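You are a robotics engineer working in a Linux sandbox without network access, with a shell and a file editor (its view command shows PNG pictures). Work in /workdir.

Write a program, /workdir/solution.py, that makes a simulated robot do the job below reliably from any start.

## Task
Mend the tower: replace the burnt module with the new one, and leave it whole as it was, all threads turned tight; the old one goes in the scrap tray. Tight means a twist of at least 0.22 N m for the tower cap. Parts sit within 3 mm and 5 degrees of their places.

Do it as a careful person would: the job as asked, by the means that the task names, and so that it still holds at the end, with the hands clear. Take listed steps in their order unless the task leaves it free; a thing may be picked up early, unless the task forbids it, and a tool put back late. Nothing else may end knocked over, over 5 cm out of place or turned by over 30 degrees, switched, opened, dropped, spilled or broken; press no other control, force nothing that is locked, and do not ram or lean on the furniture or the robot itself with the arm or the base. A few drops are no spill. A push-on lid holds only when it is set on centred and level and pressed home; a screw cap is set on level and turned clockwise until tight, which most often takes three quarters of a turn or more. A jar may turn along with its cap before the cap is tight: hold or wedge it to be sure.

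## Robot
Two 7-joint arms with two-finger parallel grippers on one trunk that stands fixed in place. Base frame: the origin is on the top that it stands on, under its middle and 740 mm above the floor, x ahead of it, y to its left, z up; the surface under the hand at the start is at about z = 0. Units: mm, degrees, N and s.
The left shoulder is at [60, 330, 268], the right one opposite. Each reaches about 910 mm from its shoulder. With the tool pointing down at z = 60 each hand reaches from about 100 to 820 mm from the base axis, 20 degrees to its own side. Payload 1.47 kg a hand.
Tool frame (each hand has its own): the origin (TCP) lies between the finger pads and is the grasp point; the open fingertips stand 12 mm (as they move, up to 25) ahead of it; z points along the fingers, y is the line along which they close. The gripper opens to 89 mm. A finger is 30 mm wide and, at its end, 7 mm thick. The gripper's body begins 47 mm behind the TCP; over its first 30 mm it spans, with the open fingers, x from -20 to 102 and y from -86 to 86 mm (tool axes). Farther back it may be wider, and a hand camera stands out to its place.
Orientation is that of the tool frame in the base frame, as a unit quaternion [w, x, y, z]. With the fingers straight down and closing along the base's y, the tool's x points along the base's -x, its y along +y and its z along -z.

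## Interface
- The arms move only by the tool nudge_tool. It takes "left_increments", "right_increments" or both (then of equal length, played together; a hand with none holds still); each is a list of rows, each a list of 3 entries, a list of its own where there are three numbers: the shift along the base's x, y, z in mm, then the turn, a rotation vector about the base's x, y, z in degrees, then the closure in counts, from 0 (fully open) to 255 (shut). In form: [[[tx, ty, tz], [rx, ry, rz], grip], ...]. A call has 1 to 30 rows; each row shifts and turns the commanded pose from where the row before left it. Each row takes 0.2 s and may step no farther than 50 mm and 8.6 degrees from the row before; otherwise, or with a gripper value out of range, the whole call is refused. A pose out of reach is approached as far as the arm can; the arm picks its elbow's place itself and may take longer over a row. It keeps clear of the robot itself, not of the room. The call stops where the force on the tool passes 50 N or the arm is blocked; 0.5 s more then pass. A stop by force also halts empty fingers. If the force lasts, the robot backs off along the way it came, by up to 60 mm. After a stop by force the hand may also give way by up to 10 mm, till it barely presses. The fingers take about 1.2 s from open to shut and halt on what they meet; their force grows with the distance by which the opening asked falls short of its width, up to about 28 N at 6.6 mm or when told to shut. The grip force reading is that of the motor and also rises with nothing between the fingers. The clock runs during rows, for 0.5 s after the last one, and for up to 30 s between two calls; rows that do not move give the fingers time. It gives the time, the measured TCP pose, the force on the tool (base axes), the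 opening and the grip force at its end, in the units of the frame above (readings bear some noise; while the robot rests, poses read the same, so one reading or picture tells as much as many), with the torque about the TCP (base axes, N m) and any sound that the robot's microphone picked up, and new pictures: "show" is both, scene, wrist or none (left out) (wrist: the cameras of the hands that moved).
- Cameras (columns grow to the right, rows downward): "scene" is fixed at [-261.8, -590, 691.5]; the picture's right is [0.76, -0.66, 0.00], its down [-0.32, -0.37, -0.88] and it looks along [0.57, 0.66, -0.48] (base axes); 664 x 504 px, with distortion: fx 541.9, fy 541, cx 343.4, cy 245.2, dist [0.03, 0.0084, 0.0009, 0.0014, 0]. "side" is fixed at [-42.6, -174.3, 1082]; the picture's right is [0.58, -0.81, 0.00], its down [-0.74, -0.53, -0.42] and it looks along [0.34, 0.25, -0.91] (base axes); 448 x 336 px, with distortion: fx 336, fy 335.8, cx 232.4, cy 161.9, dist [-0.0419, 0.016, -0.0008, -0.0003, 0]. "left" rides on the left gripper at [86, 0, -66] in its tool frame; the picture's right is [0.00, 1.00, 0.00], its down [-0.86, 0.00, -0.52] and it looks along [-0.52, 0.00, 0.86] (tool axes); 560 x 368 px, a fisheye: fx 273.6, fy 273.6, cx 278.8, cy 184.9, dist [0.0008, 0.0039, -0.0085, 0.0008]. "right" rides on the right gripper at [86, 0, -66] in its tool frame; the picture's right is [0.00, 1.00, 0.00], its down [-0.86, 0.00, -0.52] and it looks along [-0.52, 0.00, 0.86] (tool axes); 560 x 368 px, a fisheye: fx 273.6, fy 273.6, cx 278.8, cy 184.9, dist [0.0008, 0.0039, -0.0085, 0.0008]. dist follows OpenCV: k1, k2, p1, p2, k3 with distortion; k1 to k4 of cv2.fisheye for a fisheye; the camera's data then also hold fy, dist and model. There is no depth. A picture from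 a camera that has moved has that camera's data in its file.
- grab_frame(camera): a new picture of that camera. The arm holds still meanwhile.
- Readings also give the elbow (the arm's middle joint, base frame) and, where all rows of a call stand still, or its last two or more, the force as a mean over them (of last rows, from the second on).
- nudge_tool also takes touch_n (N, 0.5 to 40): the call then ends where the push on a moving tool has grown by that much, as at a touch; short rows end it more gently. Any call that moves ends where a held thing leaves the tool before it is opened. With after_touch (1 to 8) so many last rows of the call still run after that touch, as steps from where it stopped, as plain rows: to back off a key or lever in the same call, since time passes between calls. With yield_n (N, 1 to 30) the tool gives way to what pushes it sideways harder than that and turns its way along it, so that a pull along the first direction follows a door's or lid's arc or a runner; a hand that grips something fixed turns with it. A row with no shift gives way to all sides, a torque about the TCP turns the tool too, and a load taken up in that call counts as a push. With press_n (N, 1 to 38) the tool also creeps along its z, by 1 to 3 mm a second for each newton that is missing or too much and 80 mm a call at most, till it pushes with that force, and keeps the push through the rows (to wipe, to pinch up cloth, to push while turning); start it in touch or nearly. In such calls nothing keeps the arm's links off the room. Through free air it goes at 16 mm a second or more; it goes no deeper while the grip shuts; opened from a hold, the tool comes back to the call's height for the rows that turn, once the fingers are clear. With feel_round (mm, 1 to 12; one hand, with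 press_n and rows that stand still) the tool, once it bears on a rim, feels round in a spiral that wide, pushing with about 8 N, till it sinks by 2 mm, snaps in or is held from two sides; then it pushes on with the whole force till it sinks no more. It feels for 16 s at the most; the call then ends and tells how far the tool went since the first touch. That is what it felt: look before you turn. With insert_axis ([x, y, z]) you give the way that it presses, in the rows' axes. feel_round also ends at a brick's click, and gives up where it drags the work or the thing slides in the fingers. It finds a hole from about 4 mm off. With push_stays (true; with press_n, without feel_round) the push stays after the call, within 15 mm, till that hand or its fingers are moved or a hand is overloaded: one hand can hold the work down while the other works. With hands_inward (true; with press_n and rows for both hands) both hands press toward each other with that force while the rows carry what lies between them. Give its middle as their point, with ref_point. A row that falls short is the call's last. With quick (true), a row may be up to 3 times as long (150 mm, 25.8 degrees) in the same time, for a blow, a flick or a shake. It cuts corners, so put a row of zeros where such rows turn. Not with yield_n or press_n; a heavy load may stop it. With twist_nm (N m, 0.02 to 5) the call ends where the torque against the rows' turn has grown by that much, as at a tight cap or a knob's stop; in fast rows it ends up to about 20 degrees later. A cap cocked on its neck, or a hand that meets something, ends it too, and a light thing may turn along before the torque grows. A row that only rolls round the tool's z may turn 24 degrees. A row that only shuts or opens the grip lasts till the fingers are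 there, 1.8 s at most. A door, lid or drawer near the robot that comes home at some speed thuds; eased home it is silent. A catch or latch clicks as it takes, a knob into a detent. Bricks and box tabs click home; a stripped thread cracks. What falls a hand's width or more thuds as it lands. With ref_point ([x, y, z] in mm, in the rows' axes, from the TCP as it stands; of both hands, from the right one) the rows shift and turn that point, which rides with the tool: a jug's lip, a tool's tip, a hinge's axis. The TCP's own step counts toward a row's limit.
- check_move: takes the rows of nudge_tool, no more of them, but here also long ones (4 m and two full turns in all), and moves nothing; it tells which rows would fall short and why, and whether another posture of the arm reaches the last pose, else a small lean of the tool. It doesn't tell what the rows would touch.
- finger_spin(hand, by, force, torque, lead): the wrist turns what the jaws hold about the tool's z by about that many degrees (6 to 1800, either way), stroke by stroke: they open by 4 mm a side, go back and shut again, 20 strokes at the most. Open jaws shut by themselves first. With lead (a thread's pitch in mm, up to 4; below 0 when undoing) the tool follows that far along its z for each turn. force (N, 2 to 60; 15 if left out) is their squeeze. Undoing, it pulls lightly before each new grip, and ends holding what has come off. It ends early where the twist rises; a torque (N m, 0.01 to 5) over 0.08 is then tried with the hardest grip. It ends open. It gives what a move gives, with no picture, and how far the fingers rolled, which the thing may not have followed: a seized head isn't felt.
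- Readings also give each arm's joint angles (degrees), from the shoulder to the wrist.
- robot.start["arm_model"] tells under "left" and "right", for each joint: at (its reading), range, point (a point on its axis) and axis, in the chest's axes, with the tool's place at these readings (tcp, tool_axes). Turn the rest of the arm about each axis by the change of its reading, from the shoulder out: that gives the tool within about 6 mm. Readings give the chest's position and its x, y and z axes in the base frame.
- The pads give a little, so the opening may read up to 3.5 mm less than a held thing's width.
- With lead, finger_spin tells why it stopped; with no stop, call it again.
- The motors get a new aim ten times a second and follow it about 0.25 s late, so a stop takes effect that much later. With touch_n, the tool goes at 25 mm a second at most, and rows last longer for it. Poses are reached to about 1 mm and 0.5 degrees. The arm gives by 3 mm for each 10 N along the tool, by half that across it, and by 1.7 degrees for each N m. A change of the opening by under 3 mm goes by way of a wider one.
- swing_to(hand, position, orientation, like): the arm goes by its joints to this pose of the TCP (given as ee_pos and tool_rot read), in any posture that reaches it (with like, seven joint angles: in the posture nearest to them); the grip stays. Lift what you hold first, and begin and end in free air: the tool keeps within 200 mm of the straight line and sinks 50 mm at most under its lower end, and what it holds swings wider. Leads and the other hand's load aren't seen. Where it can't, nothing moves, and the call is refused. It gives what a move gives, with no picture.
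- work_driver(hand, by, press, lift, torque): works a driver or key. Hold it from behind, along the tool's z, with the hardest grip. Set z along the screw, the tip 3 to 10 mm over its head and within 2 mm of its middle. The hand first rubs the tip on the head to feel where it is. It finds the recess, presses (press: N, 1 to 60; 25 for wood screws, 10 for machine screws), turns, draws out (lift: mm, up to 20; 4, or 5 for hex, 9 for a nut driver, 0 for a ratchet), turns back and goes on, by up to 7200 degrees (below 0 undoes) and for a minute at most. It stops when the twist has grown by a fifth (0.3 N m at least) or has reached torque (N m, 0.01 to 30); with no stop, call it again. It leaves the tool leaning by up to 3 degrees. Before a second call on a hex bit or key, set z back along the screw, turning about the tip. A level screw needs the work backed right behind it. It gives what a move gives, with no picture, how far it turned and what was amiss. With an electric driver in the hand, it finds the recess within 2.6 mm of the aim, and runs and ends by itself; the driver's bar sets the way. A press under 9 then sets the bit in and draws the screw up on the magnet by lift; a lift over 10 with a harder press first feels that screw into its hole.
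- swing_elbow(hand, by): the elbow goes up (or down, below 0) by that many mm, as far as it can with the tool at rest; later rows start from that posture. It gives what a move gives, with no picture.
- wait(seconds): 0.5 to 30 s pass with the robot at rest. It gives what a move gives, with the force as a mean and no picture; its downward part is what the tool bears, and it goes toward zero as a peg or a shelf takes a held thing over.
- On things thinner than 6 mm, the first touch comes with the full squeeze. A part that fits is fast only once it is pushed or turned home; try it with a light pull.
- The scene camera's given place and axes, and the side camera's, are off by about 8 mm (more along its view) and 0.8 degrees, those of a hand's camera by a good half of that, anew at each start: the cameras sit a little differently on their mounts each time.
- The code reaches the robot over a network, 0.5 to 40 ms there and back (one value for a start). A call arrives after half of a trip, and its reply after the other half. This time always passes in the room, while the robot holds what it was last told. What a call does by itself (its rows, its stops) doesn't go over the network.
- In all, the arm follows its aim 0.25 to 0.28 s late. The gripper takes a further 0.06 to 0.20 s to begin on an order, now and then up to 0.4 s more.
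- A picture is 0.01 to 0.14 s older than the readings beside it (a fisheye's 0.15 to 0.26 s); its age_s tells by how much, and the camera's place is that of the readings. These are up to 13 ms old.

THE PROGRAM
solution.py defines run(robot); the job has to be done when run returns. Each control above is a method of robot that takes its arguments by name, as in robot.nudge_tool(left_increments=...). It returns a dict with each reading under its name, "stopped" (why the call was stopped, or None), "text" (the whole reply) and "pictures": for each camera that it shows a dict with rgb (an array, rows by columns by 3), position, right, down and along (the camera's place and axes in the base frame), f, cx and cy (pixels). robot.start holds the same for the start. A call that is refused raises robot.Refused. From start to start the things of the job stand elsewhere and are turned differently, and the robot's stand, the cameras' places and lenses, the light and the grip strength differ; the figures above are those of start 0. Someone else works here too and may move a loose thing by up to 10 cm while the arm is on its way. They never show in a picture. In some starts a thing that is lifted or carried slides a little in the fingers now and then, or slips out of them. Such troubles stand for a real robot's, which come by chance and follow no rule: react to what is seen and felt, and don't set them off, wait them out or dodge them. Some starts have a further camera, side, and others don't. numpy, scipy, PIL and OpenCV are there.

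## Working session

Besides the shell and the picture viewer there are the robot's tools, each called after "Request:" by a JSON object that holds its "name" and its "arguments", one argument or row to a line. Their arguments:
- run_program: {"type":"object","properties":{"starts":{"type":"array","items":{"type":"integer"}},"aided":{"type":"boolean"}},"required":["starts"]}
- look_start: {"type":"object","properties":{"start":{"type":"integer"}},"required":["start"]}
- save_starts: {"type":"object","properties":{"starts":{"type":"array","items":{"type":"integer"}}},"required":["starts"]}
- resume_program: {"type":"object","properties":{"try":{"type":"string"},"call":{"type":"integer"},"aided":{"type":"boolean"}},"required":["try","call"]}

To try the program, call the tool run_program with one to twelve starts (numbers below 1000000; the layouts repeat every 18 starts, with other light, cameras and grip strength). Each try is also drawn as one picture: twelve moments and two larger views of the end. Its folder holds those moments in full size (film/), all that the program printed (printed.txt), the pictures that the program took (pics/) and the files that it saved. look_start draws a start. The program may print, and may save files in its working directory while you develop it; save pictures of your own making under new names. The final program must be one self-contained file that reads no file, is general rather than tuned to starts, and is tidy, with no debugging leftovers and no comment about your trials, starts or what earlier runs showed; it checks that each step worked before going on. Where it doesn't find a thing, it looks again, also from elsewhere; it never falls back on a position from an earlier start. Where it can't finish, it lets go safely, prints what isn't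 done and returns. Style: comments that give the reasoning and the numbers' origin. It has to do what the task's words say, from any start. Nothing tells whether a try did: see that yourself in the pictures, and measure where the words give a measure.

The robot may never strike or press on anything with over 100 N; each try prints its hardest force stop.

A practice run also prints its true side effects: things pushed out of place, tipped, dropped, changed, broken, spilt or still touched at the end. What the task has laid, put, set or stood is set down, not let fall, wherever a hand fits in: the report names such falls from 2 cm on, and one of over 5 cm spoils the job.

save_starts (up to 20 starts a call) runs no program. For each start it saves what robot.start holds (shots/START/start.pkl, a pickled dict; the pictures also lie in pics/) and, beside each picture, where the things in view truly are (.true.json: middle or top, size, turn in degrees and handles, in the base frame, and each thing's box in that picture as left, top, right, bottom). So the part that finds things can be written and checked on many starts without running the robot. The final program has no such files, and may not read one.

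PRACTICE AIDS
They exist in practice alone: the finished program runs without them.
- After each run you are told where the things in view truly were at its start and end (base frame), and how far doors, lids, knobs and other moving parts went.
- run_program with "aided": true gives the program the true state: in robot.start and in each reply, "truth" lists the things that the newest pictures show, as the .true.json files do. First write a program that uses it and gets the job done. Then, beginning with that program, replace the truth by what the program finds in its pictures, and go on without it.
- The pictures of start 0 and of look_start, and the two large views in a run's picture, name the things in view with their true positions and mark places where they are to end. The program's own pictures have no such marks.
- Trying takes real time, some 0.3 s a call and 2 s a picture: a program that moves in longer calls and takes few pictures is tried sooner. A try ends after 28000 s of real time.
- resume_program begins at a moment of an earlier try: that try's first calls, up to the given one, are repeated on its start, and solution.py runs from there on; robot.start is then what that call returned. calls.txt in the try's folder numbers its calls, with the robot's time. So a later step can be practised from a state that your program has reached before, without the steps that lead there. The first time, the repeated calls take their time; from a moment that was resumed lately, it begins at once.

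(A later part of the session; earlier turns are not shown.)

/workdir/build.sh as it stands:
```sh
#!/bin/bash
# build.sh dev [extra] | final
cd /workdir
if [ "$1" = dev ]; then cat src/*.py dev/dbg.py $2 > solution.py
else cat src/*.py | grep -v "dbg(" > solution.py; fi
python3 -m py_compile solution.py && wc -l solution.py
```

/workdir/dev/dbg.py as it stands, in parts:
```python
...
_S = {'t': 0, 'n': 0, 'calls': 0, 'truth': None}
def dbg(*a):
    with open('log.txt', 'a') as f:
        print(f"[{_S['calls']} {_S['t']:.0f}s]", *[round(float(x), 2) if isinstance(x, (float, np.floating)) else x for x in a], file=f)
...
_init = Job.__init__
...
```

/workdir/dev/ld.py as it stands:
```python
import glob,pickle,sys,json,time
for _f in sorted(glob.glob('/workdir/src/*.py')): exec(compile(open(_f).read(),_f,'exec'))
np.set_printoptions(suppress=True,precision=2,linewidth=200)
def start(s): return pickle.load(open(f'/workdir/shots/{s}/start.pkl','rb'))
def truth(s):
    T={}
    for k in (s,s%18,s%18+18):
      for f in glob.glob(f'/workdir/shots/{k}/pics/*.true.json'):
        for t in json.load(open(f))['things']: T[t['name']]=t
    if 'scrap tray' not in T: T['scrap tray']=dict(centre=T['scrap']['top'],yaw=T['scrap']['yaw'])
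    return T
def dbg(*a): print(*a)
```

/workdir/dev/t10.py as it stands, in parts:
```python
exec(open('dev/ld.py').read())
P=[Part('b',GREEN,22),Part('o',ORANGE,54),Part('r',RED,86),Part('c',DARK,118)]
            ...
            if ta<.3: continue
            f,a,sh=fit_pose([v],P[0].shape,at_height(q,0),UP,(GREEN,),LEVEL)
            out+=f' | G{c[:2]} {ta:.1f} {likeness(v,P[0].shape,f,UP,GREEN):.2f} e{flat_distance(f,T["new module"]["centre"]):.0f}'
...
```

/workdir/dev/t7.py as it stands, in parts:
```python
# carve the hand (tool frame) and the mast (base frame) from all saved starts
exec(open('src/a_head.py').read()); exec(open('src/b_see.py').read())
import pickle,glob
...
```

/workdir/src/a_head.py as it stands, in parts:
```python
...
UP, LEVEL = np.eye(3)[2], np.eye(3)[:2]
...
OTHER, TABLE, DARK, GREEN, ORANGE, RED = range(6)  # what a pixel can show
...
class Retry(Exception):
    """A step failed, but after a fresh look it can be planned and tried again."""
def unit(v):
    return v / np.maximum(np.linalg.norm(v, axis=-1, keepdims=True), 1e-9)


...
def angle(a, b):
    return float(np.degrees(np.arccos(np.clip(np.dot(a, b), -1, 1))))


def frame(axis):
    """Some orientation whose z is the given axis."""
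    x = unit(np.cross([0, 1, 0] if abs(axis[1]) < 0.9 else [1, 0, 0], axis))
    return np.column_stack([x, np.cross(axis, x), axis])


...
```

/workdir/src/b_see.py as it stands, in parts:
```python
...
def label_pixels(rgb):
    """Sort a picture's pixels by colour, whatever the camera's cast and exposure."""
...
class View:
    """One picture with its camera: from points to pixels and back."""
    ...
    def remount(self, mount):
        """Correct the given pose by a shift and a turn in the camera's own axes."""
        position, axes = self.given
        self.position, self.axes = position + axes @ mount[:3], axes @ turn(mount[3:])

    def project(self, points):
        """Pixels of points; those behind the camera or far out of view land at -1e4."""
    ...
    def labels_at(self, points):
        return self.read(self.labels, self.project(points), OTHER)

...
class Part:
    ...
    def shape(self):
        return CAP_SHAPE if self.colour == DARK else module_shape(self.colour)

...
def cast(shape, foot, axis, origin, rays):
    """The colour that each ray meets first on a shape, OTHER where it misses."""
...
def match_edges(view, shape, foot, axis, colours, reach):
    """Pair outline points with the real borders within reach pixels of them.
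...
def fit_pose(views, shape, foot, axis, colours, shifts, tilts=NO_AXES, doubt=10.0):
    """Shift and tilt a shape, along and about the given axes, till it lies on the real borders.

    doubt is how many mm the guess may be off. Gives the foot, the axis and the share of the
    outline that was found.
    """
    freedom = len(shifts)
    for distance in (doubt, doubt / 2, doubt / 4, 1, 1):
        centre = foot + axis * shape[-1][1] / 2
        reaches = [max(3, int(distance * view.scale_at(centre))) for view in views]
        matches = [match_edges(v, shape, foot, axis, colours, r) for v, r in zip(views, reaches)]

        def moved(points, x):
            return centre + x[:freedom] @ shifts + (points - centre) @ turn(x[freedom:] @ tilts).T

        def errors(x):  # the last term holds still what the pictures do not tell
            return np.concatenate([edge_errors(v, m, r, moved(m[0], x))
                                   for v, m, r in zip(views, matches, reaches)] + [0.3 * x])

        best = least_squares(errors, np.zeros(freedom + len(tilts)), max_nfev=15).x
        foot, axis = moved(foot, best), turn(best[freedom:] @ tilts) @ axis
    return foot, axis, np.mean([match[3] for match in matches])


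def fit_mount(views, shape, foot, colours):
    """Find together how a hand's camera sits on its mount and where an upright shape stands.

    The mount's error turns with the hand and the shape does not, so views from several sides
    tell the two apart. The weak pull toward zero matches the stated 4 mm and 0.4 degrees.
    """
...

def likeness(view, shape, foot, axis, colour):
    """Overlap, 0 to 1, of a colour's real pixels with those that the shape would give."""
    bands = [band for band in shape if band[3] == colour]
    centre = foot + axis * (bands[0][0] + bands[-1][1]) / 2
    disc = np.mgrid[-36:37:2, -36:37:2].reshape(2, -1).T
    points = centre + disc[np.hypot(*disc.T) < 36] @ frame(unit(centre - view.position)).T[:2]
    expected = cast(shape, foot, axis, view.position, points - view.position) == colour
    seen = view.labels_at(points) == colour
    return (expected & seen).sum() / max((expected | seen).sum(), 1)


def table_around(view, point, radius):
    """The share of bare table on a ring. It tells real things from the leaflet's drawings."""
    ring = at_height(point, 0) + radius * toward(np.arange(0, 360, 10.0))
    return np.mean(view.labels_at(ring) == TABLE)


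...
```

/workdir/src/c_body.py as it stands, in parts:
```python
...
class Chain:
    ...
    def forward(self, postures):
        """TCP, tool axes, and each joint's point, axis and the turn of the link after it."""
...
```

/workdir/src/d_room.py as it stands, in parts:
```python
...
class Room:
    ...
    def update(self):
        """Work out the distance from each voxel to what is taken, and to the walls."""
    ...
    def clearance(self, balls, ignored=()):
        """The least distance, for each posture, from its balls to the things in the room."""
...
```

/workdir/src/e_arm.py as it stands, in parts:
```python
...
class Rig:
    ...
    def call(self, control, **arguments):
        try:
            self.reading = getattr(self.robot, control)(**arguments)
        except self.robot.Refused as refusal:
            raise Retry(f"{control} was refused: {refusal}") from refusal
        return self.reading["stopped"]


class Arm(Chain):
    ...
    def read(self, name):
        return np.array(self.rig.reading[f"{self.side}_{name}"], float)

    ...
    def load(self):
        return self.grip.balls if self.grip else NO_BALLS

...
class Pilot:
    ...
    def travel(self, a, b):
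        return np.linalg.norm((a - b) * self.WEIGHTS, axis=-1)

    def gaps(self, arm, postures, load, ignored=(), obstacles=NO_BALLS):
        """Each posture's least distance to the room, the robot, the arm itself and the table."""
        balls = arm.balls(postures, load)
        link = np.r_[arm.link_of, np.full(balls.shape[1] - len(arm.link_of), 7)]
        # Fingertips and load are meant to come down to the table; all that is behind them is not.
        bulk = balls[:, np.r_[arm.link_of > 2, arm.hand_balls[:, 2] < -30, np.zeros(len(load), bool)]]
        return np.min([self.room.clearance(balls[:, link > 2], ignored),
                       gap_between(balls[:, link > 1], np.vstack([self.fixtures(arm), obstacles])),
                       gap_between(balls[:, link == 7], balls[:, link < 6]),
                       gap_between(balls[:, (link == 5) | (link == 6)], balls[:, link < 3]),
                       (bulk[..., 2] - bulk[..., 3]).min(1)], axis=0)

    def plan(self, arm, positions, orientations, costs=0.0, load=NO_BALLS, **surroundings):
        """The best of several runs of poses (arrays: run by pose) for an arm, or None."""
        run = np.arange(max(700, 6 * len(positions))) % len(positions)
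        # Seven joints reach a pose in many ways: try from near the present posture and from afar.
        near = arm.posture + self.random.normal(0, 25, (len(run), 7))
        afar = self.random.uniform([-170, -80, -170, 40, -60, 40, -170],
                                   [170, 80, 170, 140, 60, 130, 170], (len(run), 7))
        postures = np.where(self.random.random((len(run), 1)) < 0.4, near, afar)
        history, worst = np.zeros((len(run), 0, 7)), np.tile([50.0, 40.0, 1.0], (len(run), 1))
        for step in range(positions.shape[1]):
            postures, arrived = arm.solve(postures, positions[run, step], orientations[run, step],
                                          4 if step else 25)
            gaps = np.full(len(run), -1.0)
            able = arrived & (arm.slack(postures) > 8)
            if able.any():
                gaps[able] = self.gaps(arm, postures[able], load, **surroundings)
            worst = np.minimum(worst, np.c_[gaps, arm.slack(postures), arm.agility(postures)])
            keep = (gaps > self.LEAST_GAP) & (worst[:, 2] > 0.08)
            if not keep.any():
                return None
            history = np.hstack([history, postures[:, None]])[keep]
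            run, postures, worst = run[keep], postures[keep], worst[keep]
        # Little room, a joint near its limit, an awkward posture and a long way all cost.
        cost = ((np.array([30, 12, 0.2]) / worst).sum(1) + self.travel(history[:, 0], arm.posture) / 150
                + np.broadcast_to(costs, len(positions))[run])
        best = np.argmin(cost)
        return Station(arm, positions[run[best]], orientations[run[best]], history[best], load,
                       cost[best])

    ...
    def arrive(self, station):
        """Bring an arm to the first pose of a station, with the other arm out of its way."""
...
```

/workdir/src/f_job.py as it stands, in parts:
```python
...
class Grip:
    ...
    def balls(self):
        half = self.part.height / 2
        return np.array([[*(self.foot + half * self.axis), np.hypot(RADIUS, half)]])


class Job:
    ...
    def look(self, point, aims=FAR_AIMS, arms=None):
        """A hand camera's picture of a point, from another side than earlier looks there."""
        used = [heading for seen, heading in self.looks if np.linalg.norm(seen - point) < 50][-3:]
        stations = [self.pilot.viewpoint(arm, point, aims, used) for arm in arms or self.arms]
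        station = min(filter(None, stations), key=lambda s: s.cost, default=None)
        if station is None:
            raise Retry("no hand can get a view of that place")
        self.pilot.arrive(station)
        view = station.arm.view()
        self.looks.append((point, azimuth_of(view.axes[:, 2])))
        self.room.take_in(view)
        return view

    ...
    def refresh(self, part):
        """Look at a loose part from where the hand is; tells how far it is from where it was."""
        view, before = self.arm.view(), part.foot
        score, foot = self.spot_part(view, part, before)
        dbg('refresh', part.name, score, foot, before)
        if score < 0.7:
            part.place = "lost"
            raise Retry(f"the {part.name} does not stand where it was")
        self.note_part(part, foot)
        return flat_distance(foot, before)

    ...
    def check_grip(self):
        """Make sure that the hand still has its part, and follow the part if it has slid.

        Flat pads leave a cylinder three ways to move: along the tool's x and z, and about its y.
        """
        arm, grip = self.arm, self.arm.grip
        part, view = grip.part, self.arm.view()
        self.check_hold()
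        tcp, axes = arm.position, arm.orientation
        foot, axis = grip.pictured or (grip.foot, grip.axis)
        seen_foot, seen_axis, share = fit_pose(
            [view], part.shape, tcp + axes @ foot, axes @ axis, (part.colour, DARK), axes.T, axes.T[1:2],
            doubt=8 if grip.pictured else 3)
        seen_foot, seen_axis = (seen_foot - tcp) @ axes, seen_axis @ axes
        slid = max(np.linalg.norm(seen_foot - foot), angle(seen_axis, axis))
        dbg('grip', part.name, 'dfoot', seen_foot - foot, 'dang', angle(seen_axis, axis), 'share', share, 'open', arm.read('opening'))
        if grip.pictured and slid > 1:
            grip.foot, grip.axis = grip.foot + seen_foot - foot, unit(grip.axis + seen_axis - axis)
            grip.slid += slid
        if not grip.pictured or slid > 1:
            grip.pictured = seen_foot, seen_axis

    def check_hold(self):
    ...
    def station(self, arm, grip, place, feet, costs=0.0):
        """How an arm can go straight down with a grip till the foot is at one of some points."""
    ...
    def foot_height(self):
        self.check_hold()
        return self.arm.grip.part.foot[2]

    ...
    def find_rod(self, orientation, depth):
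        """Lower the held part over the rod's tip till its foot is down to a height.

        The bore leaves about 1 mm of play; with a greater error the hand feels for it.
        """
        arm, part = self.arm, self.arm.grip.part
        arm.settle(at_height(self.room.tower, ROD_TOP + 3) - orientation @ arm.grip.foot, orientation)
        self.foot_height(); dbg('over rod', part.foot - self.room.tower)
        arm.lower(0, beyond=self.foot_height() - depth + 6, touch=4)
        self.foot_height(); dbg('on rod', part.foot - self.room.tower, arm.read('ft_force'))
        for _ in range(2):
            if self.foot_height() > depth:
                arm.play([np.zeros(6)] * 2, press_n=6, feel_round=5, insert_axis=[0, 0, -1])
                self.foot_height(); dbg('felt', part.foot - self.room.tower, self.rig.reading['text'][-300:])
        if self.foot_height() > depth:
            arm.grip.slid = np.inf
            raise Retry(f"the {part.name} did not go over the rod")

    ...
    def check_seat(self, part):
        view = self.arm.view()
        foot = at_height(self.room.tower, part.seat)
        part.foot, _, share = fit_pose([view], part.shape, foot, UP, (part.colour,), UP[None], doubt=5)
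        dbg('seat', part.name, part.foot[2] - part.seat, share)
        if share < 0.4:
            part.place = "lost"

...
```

View /workdir/runs/011_start3/film.png

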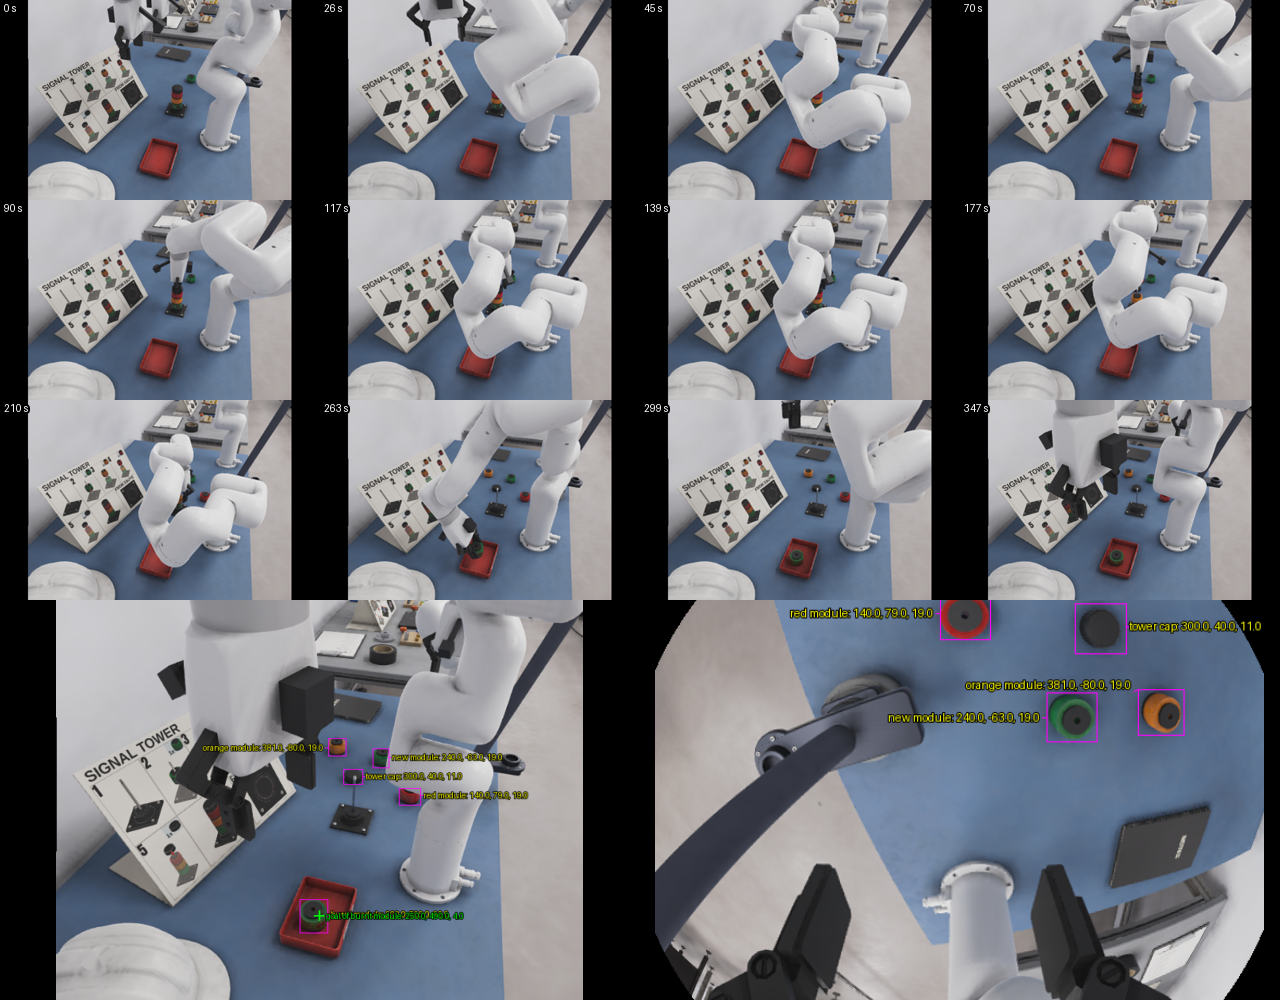

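```bash
cd /workdir && cat >> dev/ld.py <<'E'
def pic(f):
    p=json.load(open(f.replace('.png','.json'))); p=p.get('camera',p) if isinstance(p.get('camera'),dict) else p; p['rgb']=cv2.imread(f)[:,:,::-1]; return p
PAL=np.uint8([[255,255,255],[200,120,60],[0,0,0],[0,200,0],[0,160,255],[0,0,255]])
def wrist_views(run):
    out=[]; fs=sorted(f for f in glob.glob(f'{run}/pics/*.png') if ('left' in f or 'right' in f) and '/000_' not in f)
    with open(f'{run}/views.pkl','rb') as h:
        while True:
            try: out.append(pickle.load(h))
            except EOFError: break
    fs=fs[len(fs)-len(out):]
    D={}
    for m,f in zip(out,fs): m['file']=f; D[int(f.split('/')[-1].split('_')[0])]=m
    return D
def mview(m):
    v=View(pic(m['file'])); v.given=m['given']; v.remount(np.zeros(6) if m['mount'] is None else m['mount']); return v
E
cat > dev/lab.py <<'E'
exec(open('dev/ld.py').read())
ims=[]
for f in sys.argv[1:]:
    im=cv2.imread(f); l=PAL[label_pixels(np.float32(im[:,:,::-1]))]
    o=np.vstack([cv2.resize(im,(560,368)),cv2.resize(l,(560,368),interpolation=0)]); cv2.putText(o,f.split('/')[-1],(5,20),0,.6,(0,255,255),2); ims.append(o)
while len(ims)%3: ims.append(ims[0]*0)
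cv2.imwrite('v/m.png',np.vstack([np.hstack(ims[i:i+3]) for i in range(0,len(ims),3)]))
E
cat runs/011_start3/pics/131_left.json; python3 dev/lab.py runs/011_start3/pics/{131,190,198,100,105,182}_left.png; head -c 1500 runs/011_start3/calls.txt
```

```text
{"position": [227.0, 80.2, 159.2], "right": [-0.0024, -1.0, 0.0019], "down": [-0.8539, 0.003, 0.5204], "along": [-0.5204, -0.0004, -0.8539], "f": 273.6, "cx": 278.8, "cy": 184.9, "fy": 273.6, "dist": [0.0008, 0.0039, -0.0085, 0.0008], "model": "fisheye", "age_s": 0.211}1 1.3 s nudge_tool
2 2.2 s nudge_tool
3 4.7 s swing_to
4 6.9 s swing_to
5 10.0 s swing_to
6 11.1 s swing_to
7 12.3 s wait
8 12.3 s grab_frame
9 14.8 s swing_to
10 16.0 s wait
11 16.0 s grab_frame
12 18.8 s swing_to
13 20.3 s swing_to
14 21.7 s swing_to
15 22.9 s wait
16 22.9 s grab_frame
17 25.8 s swing_to
18 31.2 s swing_to
19 32.4 s wait
20 32.4 s grab_frame
21 36.8 s swing_to
22 38.2 s swing_to
23 40.4 s swing_to
24 41.6 s wait
25 41.6 s grab_frame
26 45.3 s swing_to
27 46.5 s wait
28 46.5 s grab_frame
29 52.4 s swing_to
30 53.6 s wait
31 53.6 s grab_frame
32 56.5 s swing_to
33 57.6 s wait
34 57.6 s grab_frame
35 62.4 s swing_to
36 63.5 s wait
37 63.5 s grab_frame
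38 67.8 s swing_to
39 69.9 s swing_to
40 69.9 s check_move
41 72.4 s nudge_tool
42 73.5 s nudge_tool
43 76.5 s nudge_tool
44 78.3 s nudge_tool
45 81.2 s nudge_tool
46 82.3 s nudge_tool
47 85.5 s nudge_tool
48 87.3 s nudge_tool
49 90.4 s nudge_tool
50 92.1 s nudge_tool
51 95.2 s nudge_tool
52 96.8 s nudge_tool
53 99.8 s nudge_tool
54 101.7 s nudge_tool
55 104.8 s nudge_tool
56 106.0 s nudge_tool
57 107.6 s nudge_tool
58 110.5 s nudge_tool
59 112.5 s nudge_tool
60 115.6 s nudge_tool
61 116.7 s nudge_tool
62 118.6 s nudge_tool
63 121.5 s nudge_tool
64 123.5 s nudge_tool
65 126.6 s nudge_tool
66 128.2 s nudge_tool
67 131.3 s nudge_tool
68 132.8 s nudge_tool
69 136.2 s nudge_tool
70 137.3 s nudge_tool
71 139.1 s nudge_tool
72 142.1 s nudge_tool
73 144.6 s nudge_tool
74 145.8 s wait
75 145.8 s grab_frame
76 147.2 s nud
```

View /workdir/v/m.png

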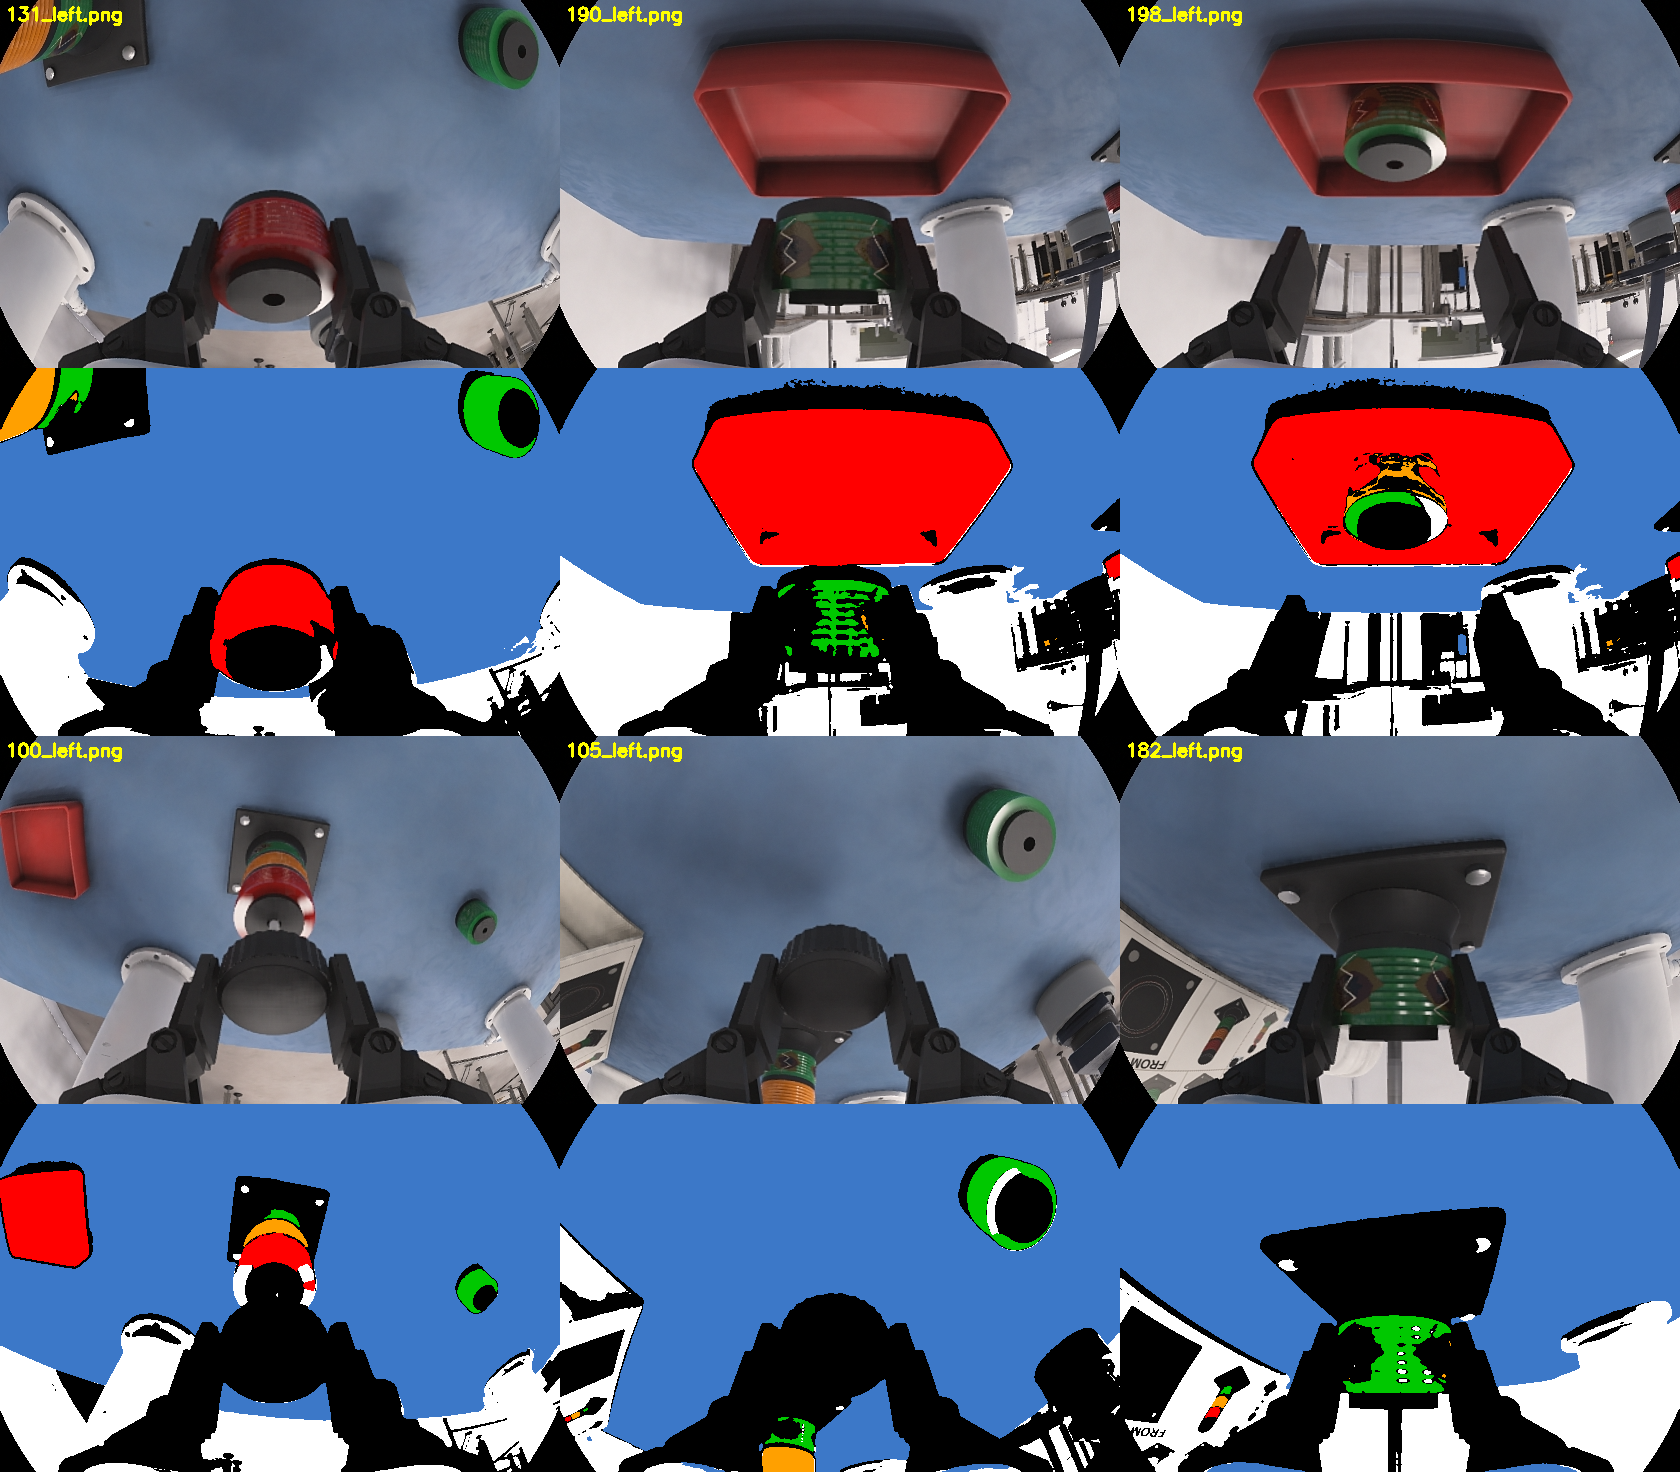

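```bash
cd /workdir && cat > dev/ed.py <<'E'
def sub(f,old,new,n=1):
    p='/workdir/src/'+f; s=open(p).read()
    assert s.count(old)>=1,('missing',old[:80]); assert n==0 or s.count(old)==n,('count',s.count(old),old[:80])
    open(p,'w').write(s.replace(old,new))
def span(f,a,b,new):
    p='/workdir/src/'+f; s=open(p).read(); assert s.count(a)==1,(s.count(a),a); i=s.index(a); j=s.index(b,i+1) if b else len(s)
    open(p,'w').write(s[:i]+new+s[j:])
E
python3 - <<'E'
exec(open('/workdir/dev/ed.py').read())
span('b_see.py','def likeness','def table_around','''def likeness(view, shape, foot, axis, colour):
    """How well, 0 to 1, the picture round a shape's band of one colour agrees with the shape."""
    bands = [band for band in shape if band[3] == colour]
    centre = foot + axis * (bands[0][0] + bands[-1][1]) / 2
    disc = np.mgrid[-36:37:2, -36:37:2].reshape(2, -1).T
    points = centre + disc[np.hypot(*disc.T) < 36] @ frame(unit(centre - view.position)).T[:2]
    expected, seen = cast(shape, foot, axis, view.position, points - view.position), view.labels_at(points)
    right = np.sum((expected == colour) & (seen == colour))
    wrong = np.sum((expected != colour) & (seen == colour) | (expected != OTHER) & (seen == TABLE))
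    veiled = np.sum((expected == colour) & (seen != colour))  # by glare, soot or a mirrored thing
    paper = np.sum((expected == OTHER) & (seen == OTHER))     # white all round means a drawing
    return right / max(right + wrong + veiled / 4 + paper / 2, 1)


''')
sub('b_see.py','''    return foot, axis, np.mean([match[3] for match in matches])
''','''    return foot, axis


def outline_share(view, shape, foot, axis, colours):
    """The share of a shape's outline that has a real border within a pixel."""
    points, normals, borders, share = match_edges(view, shape, foot, axis, colours, 3)
    return share and share * np.mean(np.abs(((view.project(points) - borders) * normals).sum(1)) < 1)
''')
sub('b_see.py','''    doubt is how many mm the guess may be off. Gives the foot, the axis and the share of the
    outline that was found.
''','''    doubt is how many mm the guess may be off. Gives the foot and the axis.
''')
sub('f_job.py','''        seen_foot, seen_axis, share = fit_pose(
            [view], part.shape, tcp + axes @ foot, axes @ axis, (part.colour, DARK), axes.T, axes.T[1:2],
            doubt=8 if grip.pictured else 3)
        seen_foot, seen_axis = (seen_foot - tcp) @ axes, seen_axis @ axes
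        slid = max(np.linalg.norm(seen_foot - foot), angle(seen_axis, axis))
        dbg('grip', part.name, 'dfoot', seen_foot - foot, 'dang', angle(seen_axis, axis), 'share', share, 'open', arm.read('opening'))
        if grip.pictured and slid > 1:
            grip.foot, grip.axis = grip.foot + seen_foot - foot, unit(grip.axis + seen_axis - axis)
            grip.slid += slid
        if not grip.pictured or slid > 1:
            grip.pictured = seen_foot, seen_axis
''','''        colours, before = (part.colour, DARK), (tcp + axes @ foot, axes @ axis)
        now = fit_pose([view], part.shape, *before, colours, axes.T, axes.T[1:2], 8 if grip.pictured else 3)
        shares = [outline_share(view, part.shape, *pose, colours) for pose in (before, now)]
        seen_foot, seen_axis = (now[0] - tcp) @ axes, now[1] @ axes
        slid = max(np.linalg.norm(seen_foot - foot), angle(seen_axis, axis))
        dbg('grip', part.name, 'dfoot', seen_foot - foot, 'dang', angle(seen_axis, axis), 'shares', np.array(shares), 'open', arm.read('opening'))
        if not grip.pictured:
            grip.pictured = seen_foot, seen_axis
        elif slid > 0.7 and shares[0] < 0.8 * shares[1]:  # the old pose fits clearly worse
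            grip.foot, grip.axis = grip.foot + seen_foot - foot, unit(grip.axis + seen_axis - axis)
            grip.pictured, grip.slid = (seen_foot, seen_axis), grip.slid + slid
            dbg('SLID', grip.slid)
''')
sub('f_job.py','''        part.foot, _, share = fit_pose([view], part.shape, foot, UP, (part.colour,), UP[None], doubt=5)
        dbg('seat', part.name, part.foot[2] - part.seat, share)
        if share < 0.4:''','''        part.foot = fit_pose([view], part.shape, foot, UP, (part.colour,), UP[None], doubt=5)[0]
        share = outline_share(view, part.shape, part.foot, UP, (part.colour,))
        dbg('seat', part.name, part.foot[2] - part.seat, share, likeness(view, part.shape, part.foot, UP, part.colour))
        if share < 0.25:''')
sub('f_job.py','''        if score < 0.7:
            part.place = "lost"''','''        if score < (0.25 if part.place == "tray" else 0.65):  # the tray's red is mirrored in it
            part.place = "lost"''')
sub('f_job.py','''key=lambda s: s.cost, default=None)
        if station is None:
            raise Retry("no hand can get a view of that place")
        self.pilot.arrive(station)
        view = station.arm.view()
''','''key=lambda s: s.cost + 2 * (s.arm is not self.arm), default=None)
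        if station is None:
            raise Retry("no hand can get a view of that place")
        self.arm = station.arm
        self.pilot.arrive(station)
        view = self.arm.view()
''')
sub('f_job.py',"self.foot_height(); dbg(","dbg(self.foot_height(), ",0)
sub('e_arm.py','''        return np.min([self.room.clearance(balls[:, link > 2], ignored),''','''        # The robot picks its elbow's place itself, up to some 20 mm from where it is expected.
        padded = balls + np.outer((link == 3) | (link == 4), [0, 0, 0, 20])
        return np.min([self.room.clearance(padded[:, link > 2], ignored),''')
sub('e_arm.py','''        # Little room, a joint near its limit, an awkward posture and a long way all cost.
        cost = ((np.array([30, 12, 0.2]) / worst).sum(1) + self.travel(history[:, 0], arm.posture) / 150
                + np.broadcast_to(costs, len(positions))[run])''','''        # Little room, a joint near its limit, an awkward posture, a low elbow and a long way cost.
        elbow = arm.forward(postures)[2][:, 3, 2]
        cost = ((np.array([30, 12, 0.2]) / worst).sum(1) + np.maximum(430 - elbow, 0) / 150
                + self.travel(history[:, 0], arm.posture) / 150
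                + np.broadcast_to(costs, len(positions))[run])''')
E
cat >> dev/dbg.py <<'E'
import os as _os, json as _js, copy as _cp
_persist = Job.persist
def _state(j):
    r = j.room
    return dict(parts=[dict(p.__dict__) for p in j.parts], tight=j.tight, arm=j.arms.index(j.arm), looks=j.looks,
                arms=[dict(mount=a.mount, closure=a.closure, clear_height=a.clear_height) for a in j.arms],
                room={k: getattr(r, k) for k in ('tower', 'tray', 'tray_yaw', 'inside', 'bare', 'explained', 'unseen')})
def _p(self, step, *a):
    if _S.get('depth'): return _persist(self, step, *a)
    _S['step'] = _S.get('step', -1) + 1
    if _S['step'] < _S.get('from', 0): return
    _pk.dump(dict(_state(self), step=_S['step'], start=_S['start']), open(f"state_{_S['step']}_{_S['calls']}.pkl", 'wb'))
    _S['depth'] = 1
    try: return _persist(self, step, *a)
    finally: _S['depth'] = 0
Job.persist = _p
def _i(self, r):
    res = globals().get('RESUME')
    if res:
        st = _pk.load(open(res, 'rb')); now = r.start; r.start = st['start']
    _S['start'] = r.start
    _init(self, r); _S['job'] = self
    if res:
        self.rig.call('wait', seconds=0.5); _S['from'] = st['step']; _S['calls'] += int(res.split('_')[-1][:-4])
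        for p, d in zip(self.parts, st['parts']): p.__dict__.update(d)
        for p, d in zip(self.arms, st['arms']): p.__dict__.update(d)
        self.room.__dict__.update(st['room']); self.tight, self.arm, self.looks = st['tight'], self.arms[st['arm']], st['looks']
Job.__init__ = _i
_hold = Job.check_hold
def _h(self):
    _hold(self); p = self.arm.grip.part
    for t in _S['truth'] or []:
        if p.name in t['name'] and _S.get('lt') != _S['calls']:
            _S['lt'] = _S['calls']; ax = self.arm.orientation @ self.arm.grip.axis
            e = np.array(t['centre']) - p.foot - ax * (p.height / 2 + .3)
            if np.abs(e).max() > 1.2 or abs(t.get('tilt', 0) - angle(ax, UP)) > 2: dbg('   TRUTH-model', e, 'tilt', t.get('tilt'), angle(ax, UP))
Job.check_hold = _h
E
./build.sh dev; python3 dev/t10.py $(seq 0 19) 2>&1 | head -3; sed -i 's/f,a,sh=fit_pose/f,a=fit_pose/' dev/t10.py;  python3 dev/t10.py $(seq 0 19) | sed 's/| Y[a-z]* [0-9.]* e[0-9]* a[-0-9]*//g'
```

```text
1605 solution.py
Traceback (most recent call last):
  File "/workdir/dev/t10.py", line 16, in <module>
    f,a,sh=fit_pose([v],P[0].shape,at_height(q,0),UP,(GREEN,),LEVEL)
0: Tsc 0.78 e20  | Gsc 0.4 0.01 e12 Tri 0.10 e297 Tle 0.23 e287 Tsi 0.45 e9  | Gsi 0.9 0.73 e11 1.4
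1: Tsc 0.82 e50  | Gsc 0.4 0.08 e96 Tri 0.62 e10  | Gri 1.0 0.88 e7 | Gri 0.5 0.00 e181 Tle 0.21 e279 Tsi 0.45 e8  | Gsi 0.9 0.73 e6 1.4
2: Tsc 0.72 e15  | Gsc 0.8 0.73 e17 Tri 0.65 e3  | Gri 1.0 0.94 e4 Tle 0.67 e7  | Gle 0.9 0.86 e8 | Gle 0.4 0.45 e115 Tsi 0.16 e279  | Gsi 1.0 0.79 e5 1.5
3: Tsc 0.76 e12  | Gsc 0.6 0.76 e19 | Gsc 0.4 0.56 e253 Tri 0.51 e11  | Gri 0.6 0.51 e15 Tle 0.67 e4  | Gle 0.8 0.89 e7 Tsi 0.18 e326  | Gsi 1.0 0.81 e8 1.4
4: Tsc 0.71 e21  | Gsc 0.8 0.79 e19 Tri 0.51 e6  Tle 0.63 e8   | Gsi 1.0 0.84 e5 1.3
5: Tsc 0.73 e8  | Gsc 0.4 0.35 e306 | Gsc 0.8 0.80 e5 Tri 0.30 e306  | Gri 1.0 0.87 e5 Tle 0.25 e292 | Gle 0.3 0.00 e8 Tsi 0.44 e9  | Gsi 0.9 0.84 e9 1.4
6: Tsc 0.76 e15 | Gsc 0.4 0.67 e230 | Gsc 0.8 0.71 e11 Tri 0.14 e324 Tle 0.76 e13  Tsi 0.15 e326  | Gsi 1.0 0.84 e17 1.3
7: Tsc 0.81 e11  | Gsc 0.4 0.75 e11 Tri 0.69 e12  | Gri 0.8 0.82 e11 Tle 0.48 e7  | Gle 0.4 0.73 e8 Tsi 0.12 e173  | Gsi 0.9 0.76 e5 1.5
8: Tsc 0.70 e12  | Gsc 0.6 0.70 e18 | Gsc 0.3 0.45 e145 Tri 0.23 e269 | Gri 0.6 0.29 e3 Tle 0.37 e272  | Gle 0.8 0.83 e12 Tsi 0.48 e7  | Gsi 1.0 0.83 e6 1.5
9: Tsc 0.79 e7  | Gsc 0.8 0.80 e10 Tri 0.62 e2  | Gri 0.8 0.81 e3 | Gri 0.4 0.00 e129 Tle 0.72 e5   | Gsi 0.8 0.79 e9 1.4
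10: Tsc 0.76 e17 | Gsc 0.8 0.71 e19 Tri 0.32 e1  | Gri 0.9 0.85 e2 Tle 0.41 e286  | Gle 0.8 0.89 e1  | Gsi 1.0 0.84 e8 1.5
11: Tsc 0.76 e6  | Gsc 0.8 0.88 e7 Tri 0.07 e228 Tle 0.46 e10  | Gle 0.5 0.65 e9 Tsi 0.57 e10  | Gsi 1.0 0.72 e8 1.4
12: Tsc 0.75 e39  | Gsc 0.8 0.79 e38 Tri 0.61 e3  | Gri 0.5 0.64 e5 Tle 0.81 e4  Tsi 0.47 e5  | Gsi 1.0 0.84 e4 1.3
13: Tsc 0.83 e14  Tsi 0.69 e16  | Gsi 0.8 0.78 e11 1.2
14: Tsc 0.80 e3  | Gsc 0.4 0.78 e3 | Gsc 0.4 0.58 e126 Tri 0.38 e262 | Gri 0.9 0.82 e5 Tle 0.16 e262 | Gle 0.8 0.86 e5 Tsi 0.54 e10  | Gsi 0.8 0.62 e8 1.5
15: Tsc 0.74 e8   Tle 0.69 e11  Tsi 0.50 e17  | Gsi 0.9 0.79 e17 1.3
16: Tsc 0.77 e18  | Gsc 0.8 0.81 e16 Tri 0.64 e5  | Gri 0.7 0.56 e4 | Gri 0.4 0.00 e182 Tle 0.63 e1  | Gle 0.8 0.64 e6 Tsi 0.44 e5  | Gsi 1.0 0.76 e7 1.5
17: Tsc 0.76 e15  | Gsc 0.4 0.55 e338 | Gsc 1.0 0.81 e11 Tri 0.27 e264 Tle 0.74 e10  Tsi 0.08 e258  | Gsi 0.9 0.83 e10 1.4
18: Tsc 0.74 e19  | Gsc 0.4 0.60 e196 | Gsc 0.8 0.78 e21 Tri 0.62 e6 | Gri 0.8 0.79 e6 Tle 0.31 e6   | Gsi 1.0 0.81 e7 1.4
19: Tsc 0.78 e8  | Gsc 0.6 0.81 e5 Tri 0.31 e284 Tle 0.42 e280  | Gle 0.6 0.48 e6 Tsi 0.49 e8  | Gsi 0.8 0.61 e9 1.4
```

Request:
{"name": "run_program", "arguments": {
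  "starts": [3,13,8,7],
  "aided": true
}}

```text
start 3: the program ran to its end; ended at 384 s after 261 calls; force stops 0; side effects: st orange is still touched; picture: runs/012_start3/film.png
truly, at the start (base frame, mm): new module middle [240.0, -63.0, 19.0], turned 133.0 degrees; orange module middle [260.0, 200.0, 72.0], turned -90.0 degrees; red module middle [260.0, 200.0, 104.0], turned -90.0 degrees; tower cap middle [260.0, 200.0, 128.0], turned -90.0 degrees; burnt module middle [260.0, 200.0, 41.0], turned -90.0 degrees; scrap top [250.0, 490.0, 4.0], turned -90.0 degrees; tower leaflet middle [572.0, 321.0, 133.0], turned -104.0 degrees; scrap tray middle [250.0, 490.0, 15.0], turned -90.0 degrees
truly, at the end (base frame, mm): new module middle [260.0, 200.0, 41.0], turned 83.0 degrees; orange module middle [590.0, -69.0, 229.0], turned 117.0 degrees; red module middle [100.0, 120.0, 19.0], turned -103.0 degrees; tower cap middle [380.0, 40.0, 11.0], turned 121.0 degrees; burnt module middle [256.0, 489.0, 23.0], turned -49.0 degrees; scrap top [250.0, 490.0, 4.0], turned -90.0 degrees; notebook middle [420.0, -350.0, 7.0], turned -96.0 degrees; tower leaflet middle [572.0, 321.0, 133.0], turned -104.0 degrees
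Trying again: swing_to was refused: it found no way there; nothing moved.
Trying again: the left arm found no clear route.
Trying again: swing_to was refused: it found no way there; nothing moved.
Trying again: swing_to was refused: it found no way there; nothing moved.
Trying again: swing_to was refused: it found no way there; nothing moved.
Trying again: swing_to was refused: it found no way there; nothing moved.
Trying again: swing_to was refused: it found no way there; nothing moved.
Trying again: swing_to was refused: it found no way there; nothing moved.
Trying again: swing_to was refused: it found no way there; nothing moved.
Trying again: swing_to was refused: it found no way there; nothing moved.
Stopped: ten attempts at one step failed. Not done: put the orange module back; put the red module back; screw the cap on tight.
sim 384 s, 261 calls, real 306 s, cpu 30 s

start 13: the program ran to its end; ended at 164 s after 89 calls; force stops 0; side effects: none; picture: runs/012_start13/film.png
truly, at the start (base frame, mm): new module middle [15.0, 105.0, 19.0], turned -20.0 degrees; orange module middle [40.0, -200.0, 72.0], turned 90.0 degrees; red module middle [40.0, -200.0, 104.0], turned 90.0 degrees; tower cap middle [40.0, -200.0, 128.0], turned 90.0 degrees; burnt module middle [40.0, -200.0, 41.0], turned 90.0 degrees; scrap top [50.0, -490.0, 4.0], turned 90.0 degrees
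truly, at the end (base frame, mm): new module middle [15.0, 105.0, 19.0], turned -20.0 degrees; orange module middle [40.0, -200.0, 72.0], turned 90.0 degrees; red module middle [40.0, -200.0, 104.0], turned 90.0 degrees; tower cap middle [40.0, -200.0, 128.0], turned 90.0 degrees; burnt module middle [40.0, -200.0, 41.0], turned 90.0 degrees; scrap top [50.0, -490.0, 4.0], turned 90.0 degrees; tower leaflet middle [-177.0, -246.0, 133.0], turned 86.0 degrees; hard hat middle [-180.0, -720.0, 70.0], turned 110.0 degrees; scrap tray middle [50.0, -490.0, 15.0], turned 90.0 degrees
Trying again: no hand can get at the cap.
Trying again: no hand can get at the cap.
Trying again: no hand can get at the cap.
Trying again: no hand can get at the cap.
Trying again: no hand can get at the cap.
Trying again: no hand can get at the cap.
Trying again: the right arm found no clear route.
Trying again: the right arm found no clear route.
Trying again: swing_to was refused: it found no way there; nothing moved.
Trying again: no hand can get at the cap.
Stopped: ten attempts at one step failed. Not done: unscrew the cap; take off the red module; take off the orange module; put the burnt module in the scrap tray; fit the new module; put the orange module back; put the red module back; screw the cap on tight.
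sim 164 s, 89 calls, real 136 s, cpu 44 s

start 8: the program ran to its end; ended at 76 s after 60 calls; force stops 0; side effects: none; picture: runs/012_start8/film.png
truly, at the start (base frame, mm): new module middle [199.0, -339.0, 19.0], turned -172.0 degrees; orange module middle [160.0, -200.0, 72.0], turned -90.0 degrees; red module middle [160.0, -200.0, 104.0], turned -90.0 degrees; tower cap middle [160.0, -200.0, 128.0], turned -90.0 degrees; burnt module middle [160.0, -200.0, 41.0], turned -90.0 degrees; scrap top [150.0, 90.0, 4.0], turned -90.0 degrees; tower leaflet middle [455.0, -297.0, 133.0], turned -107.0 degrees; scrap tray middle [150.0, 90.0, 15.0], turned -90.0 degrees
truly, at the end (base frame, mm): new module middle [199.0, -339.0, 19.0], turned -172.0 degrees; orange module middle [160.0, -200.0, 72.0], turned -90.0 degrees; red module middle [160.0, -200.0, 104.0], turned -90.0 degrees; tower cap middle [160.0, -200.0, 128.0], turned -90.0 degrees; burnt module middle [160.0, -200.0, 41.0], turned -90.0 degrees; scrap top [150.0, 90.0, 4.0], turned -90.0 degrees; tower leaflet middle [455.0, -297.0, 133.0], turned -107.0 degrees; scrap tray middle [150.0, 90.0, 15.0], turned -90.0 degrees
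Trying again: the left arm would fall short from this posture.
Trying again: the left arm would fall short from this posture.
Trying again: the left arm would fall short from this posture.
Trying again: the left arm would fall short from this posture.
Trying again: the left arm would fall short from this posture.
Trying again: the left arm would fall short from this posture.
Trying again: the left arm would fall short from this posture.
Trying again: the left arm would fall short from this posture.
Trying again: the left arm would fall short from this posture.
Trying again: the left arm would fall short from this posture.
Stopped: ten attempts at one step failed. Not done: unscrew the cap; take off the red module; take off the orange module; put the burnt module in the scrap tray; fit the new module; put the orange module back; put the red module back; screw the cap on tight.
sim 76 s, 60 calls, real 61 s, cpu 12 s

start 7: the program ran to its end; ended at 436 s after 283 calls; force stops 0; side effects: none; picture: runs/012_start7/film.png
truly, at the start (base frame, mm): new module middle [270.0, 212.0, 19.0], turned 62.0 degrees; orange module middle [260.0, 300.0, 72.0], turned -90.0 degrees; red module middle [260.0, 300.0, 104.0], turned -90.0 degrees; tower cap middle [260.0, 300.0, 128.0], turned -90.0 degrees; burnt module middle [260.0, 300.0, 41.0], turned -90.0 degrees; scrap top [250.0, 590.0, 4.0], turned -90.0 degrees; tower leaflet middle [452.0, 365.0, 133.0], turned -87.0 degrees; scrap tray middle [250.0, 590.0, 15.0], turned -90.0 degrees
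truly, at the end (base frame, mm): new module middle [270.0, 212.0, 19.0], turned 62.0 degrees; orange module middle [420.0, 40.0, 19.0], turned -120.0 degrees; red module middle [260.0, 81.0, 19.0], turned -150.0 degrees; tower cap middle [140.0, 160.0, 11.0], turned -56.0 degrees; burnt module middle [255.0, 595.0, 23.0], turned 170.0 degrees; scrap top [250.0, 590.0, 4.0], turned -90.0 degrees; tower leaflet middle [452.0, 365.0, 133.0], turned -87.0 degrees
Trying again: no hand can get at the cap.
Trying again: no hand can get at the cap.
Trying again: no hand can get at the new module.
Trying again: no hand can get at the new module.
Trying again: no hand can get at the new module.
Trying again: no hand can get at the new module.
Trying again: no hand can get at the new module.
Trying again: no hand can get at the new module.
Trying again: no hand can get at the new module.
Trying again: no hand can get at the new module.
Trying again: no hand can get at the new module.
Trying again: no hand can get at the new module.
Stopped: ten attempts at one step failed. Not done: fit the new module; put the orange module back; put the red module back; screw the cap on tight.
sim 436 s, 283 calls, real 330 s, cpu 35 s
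```

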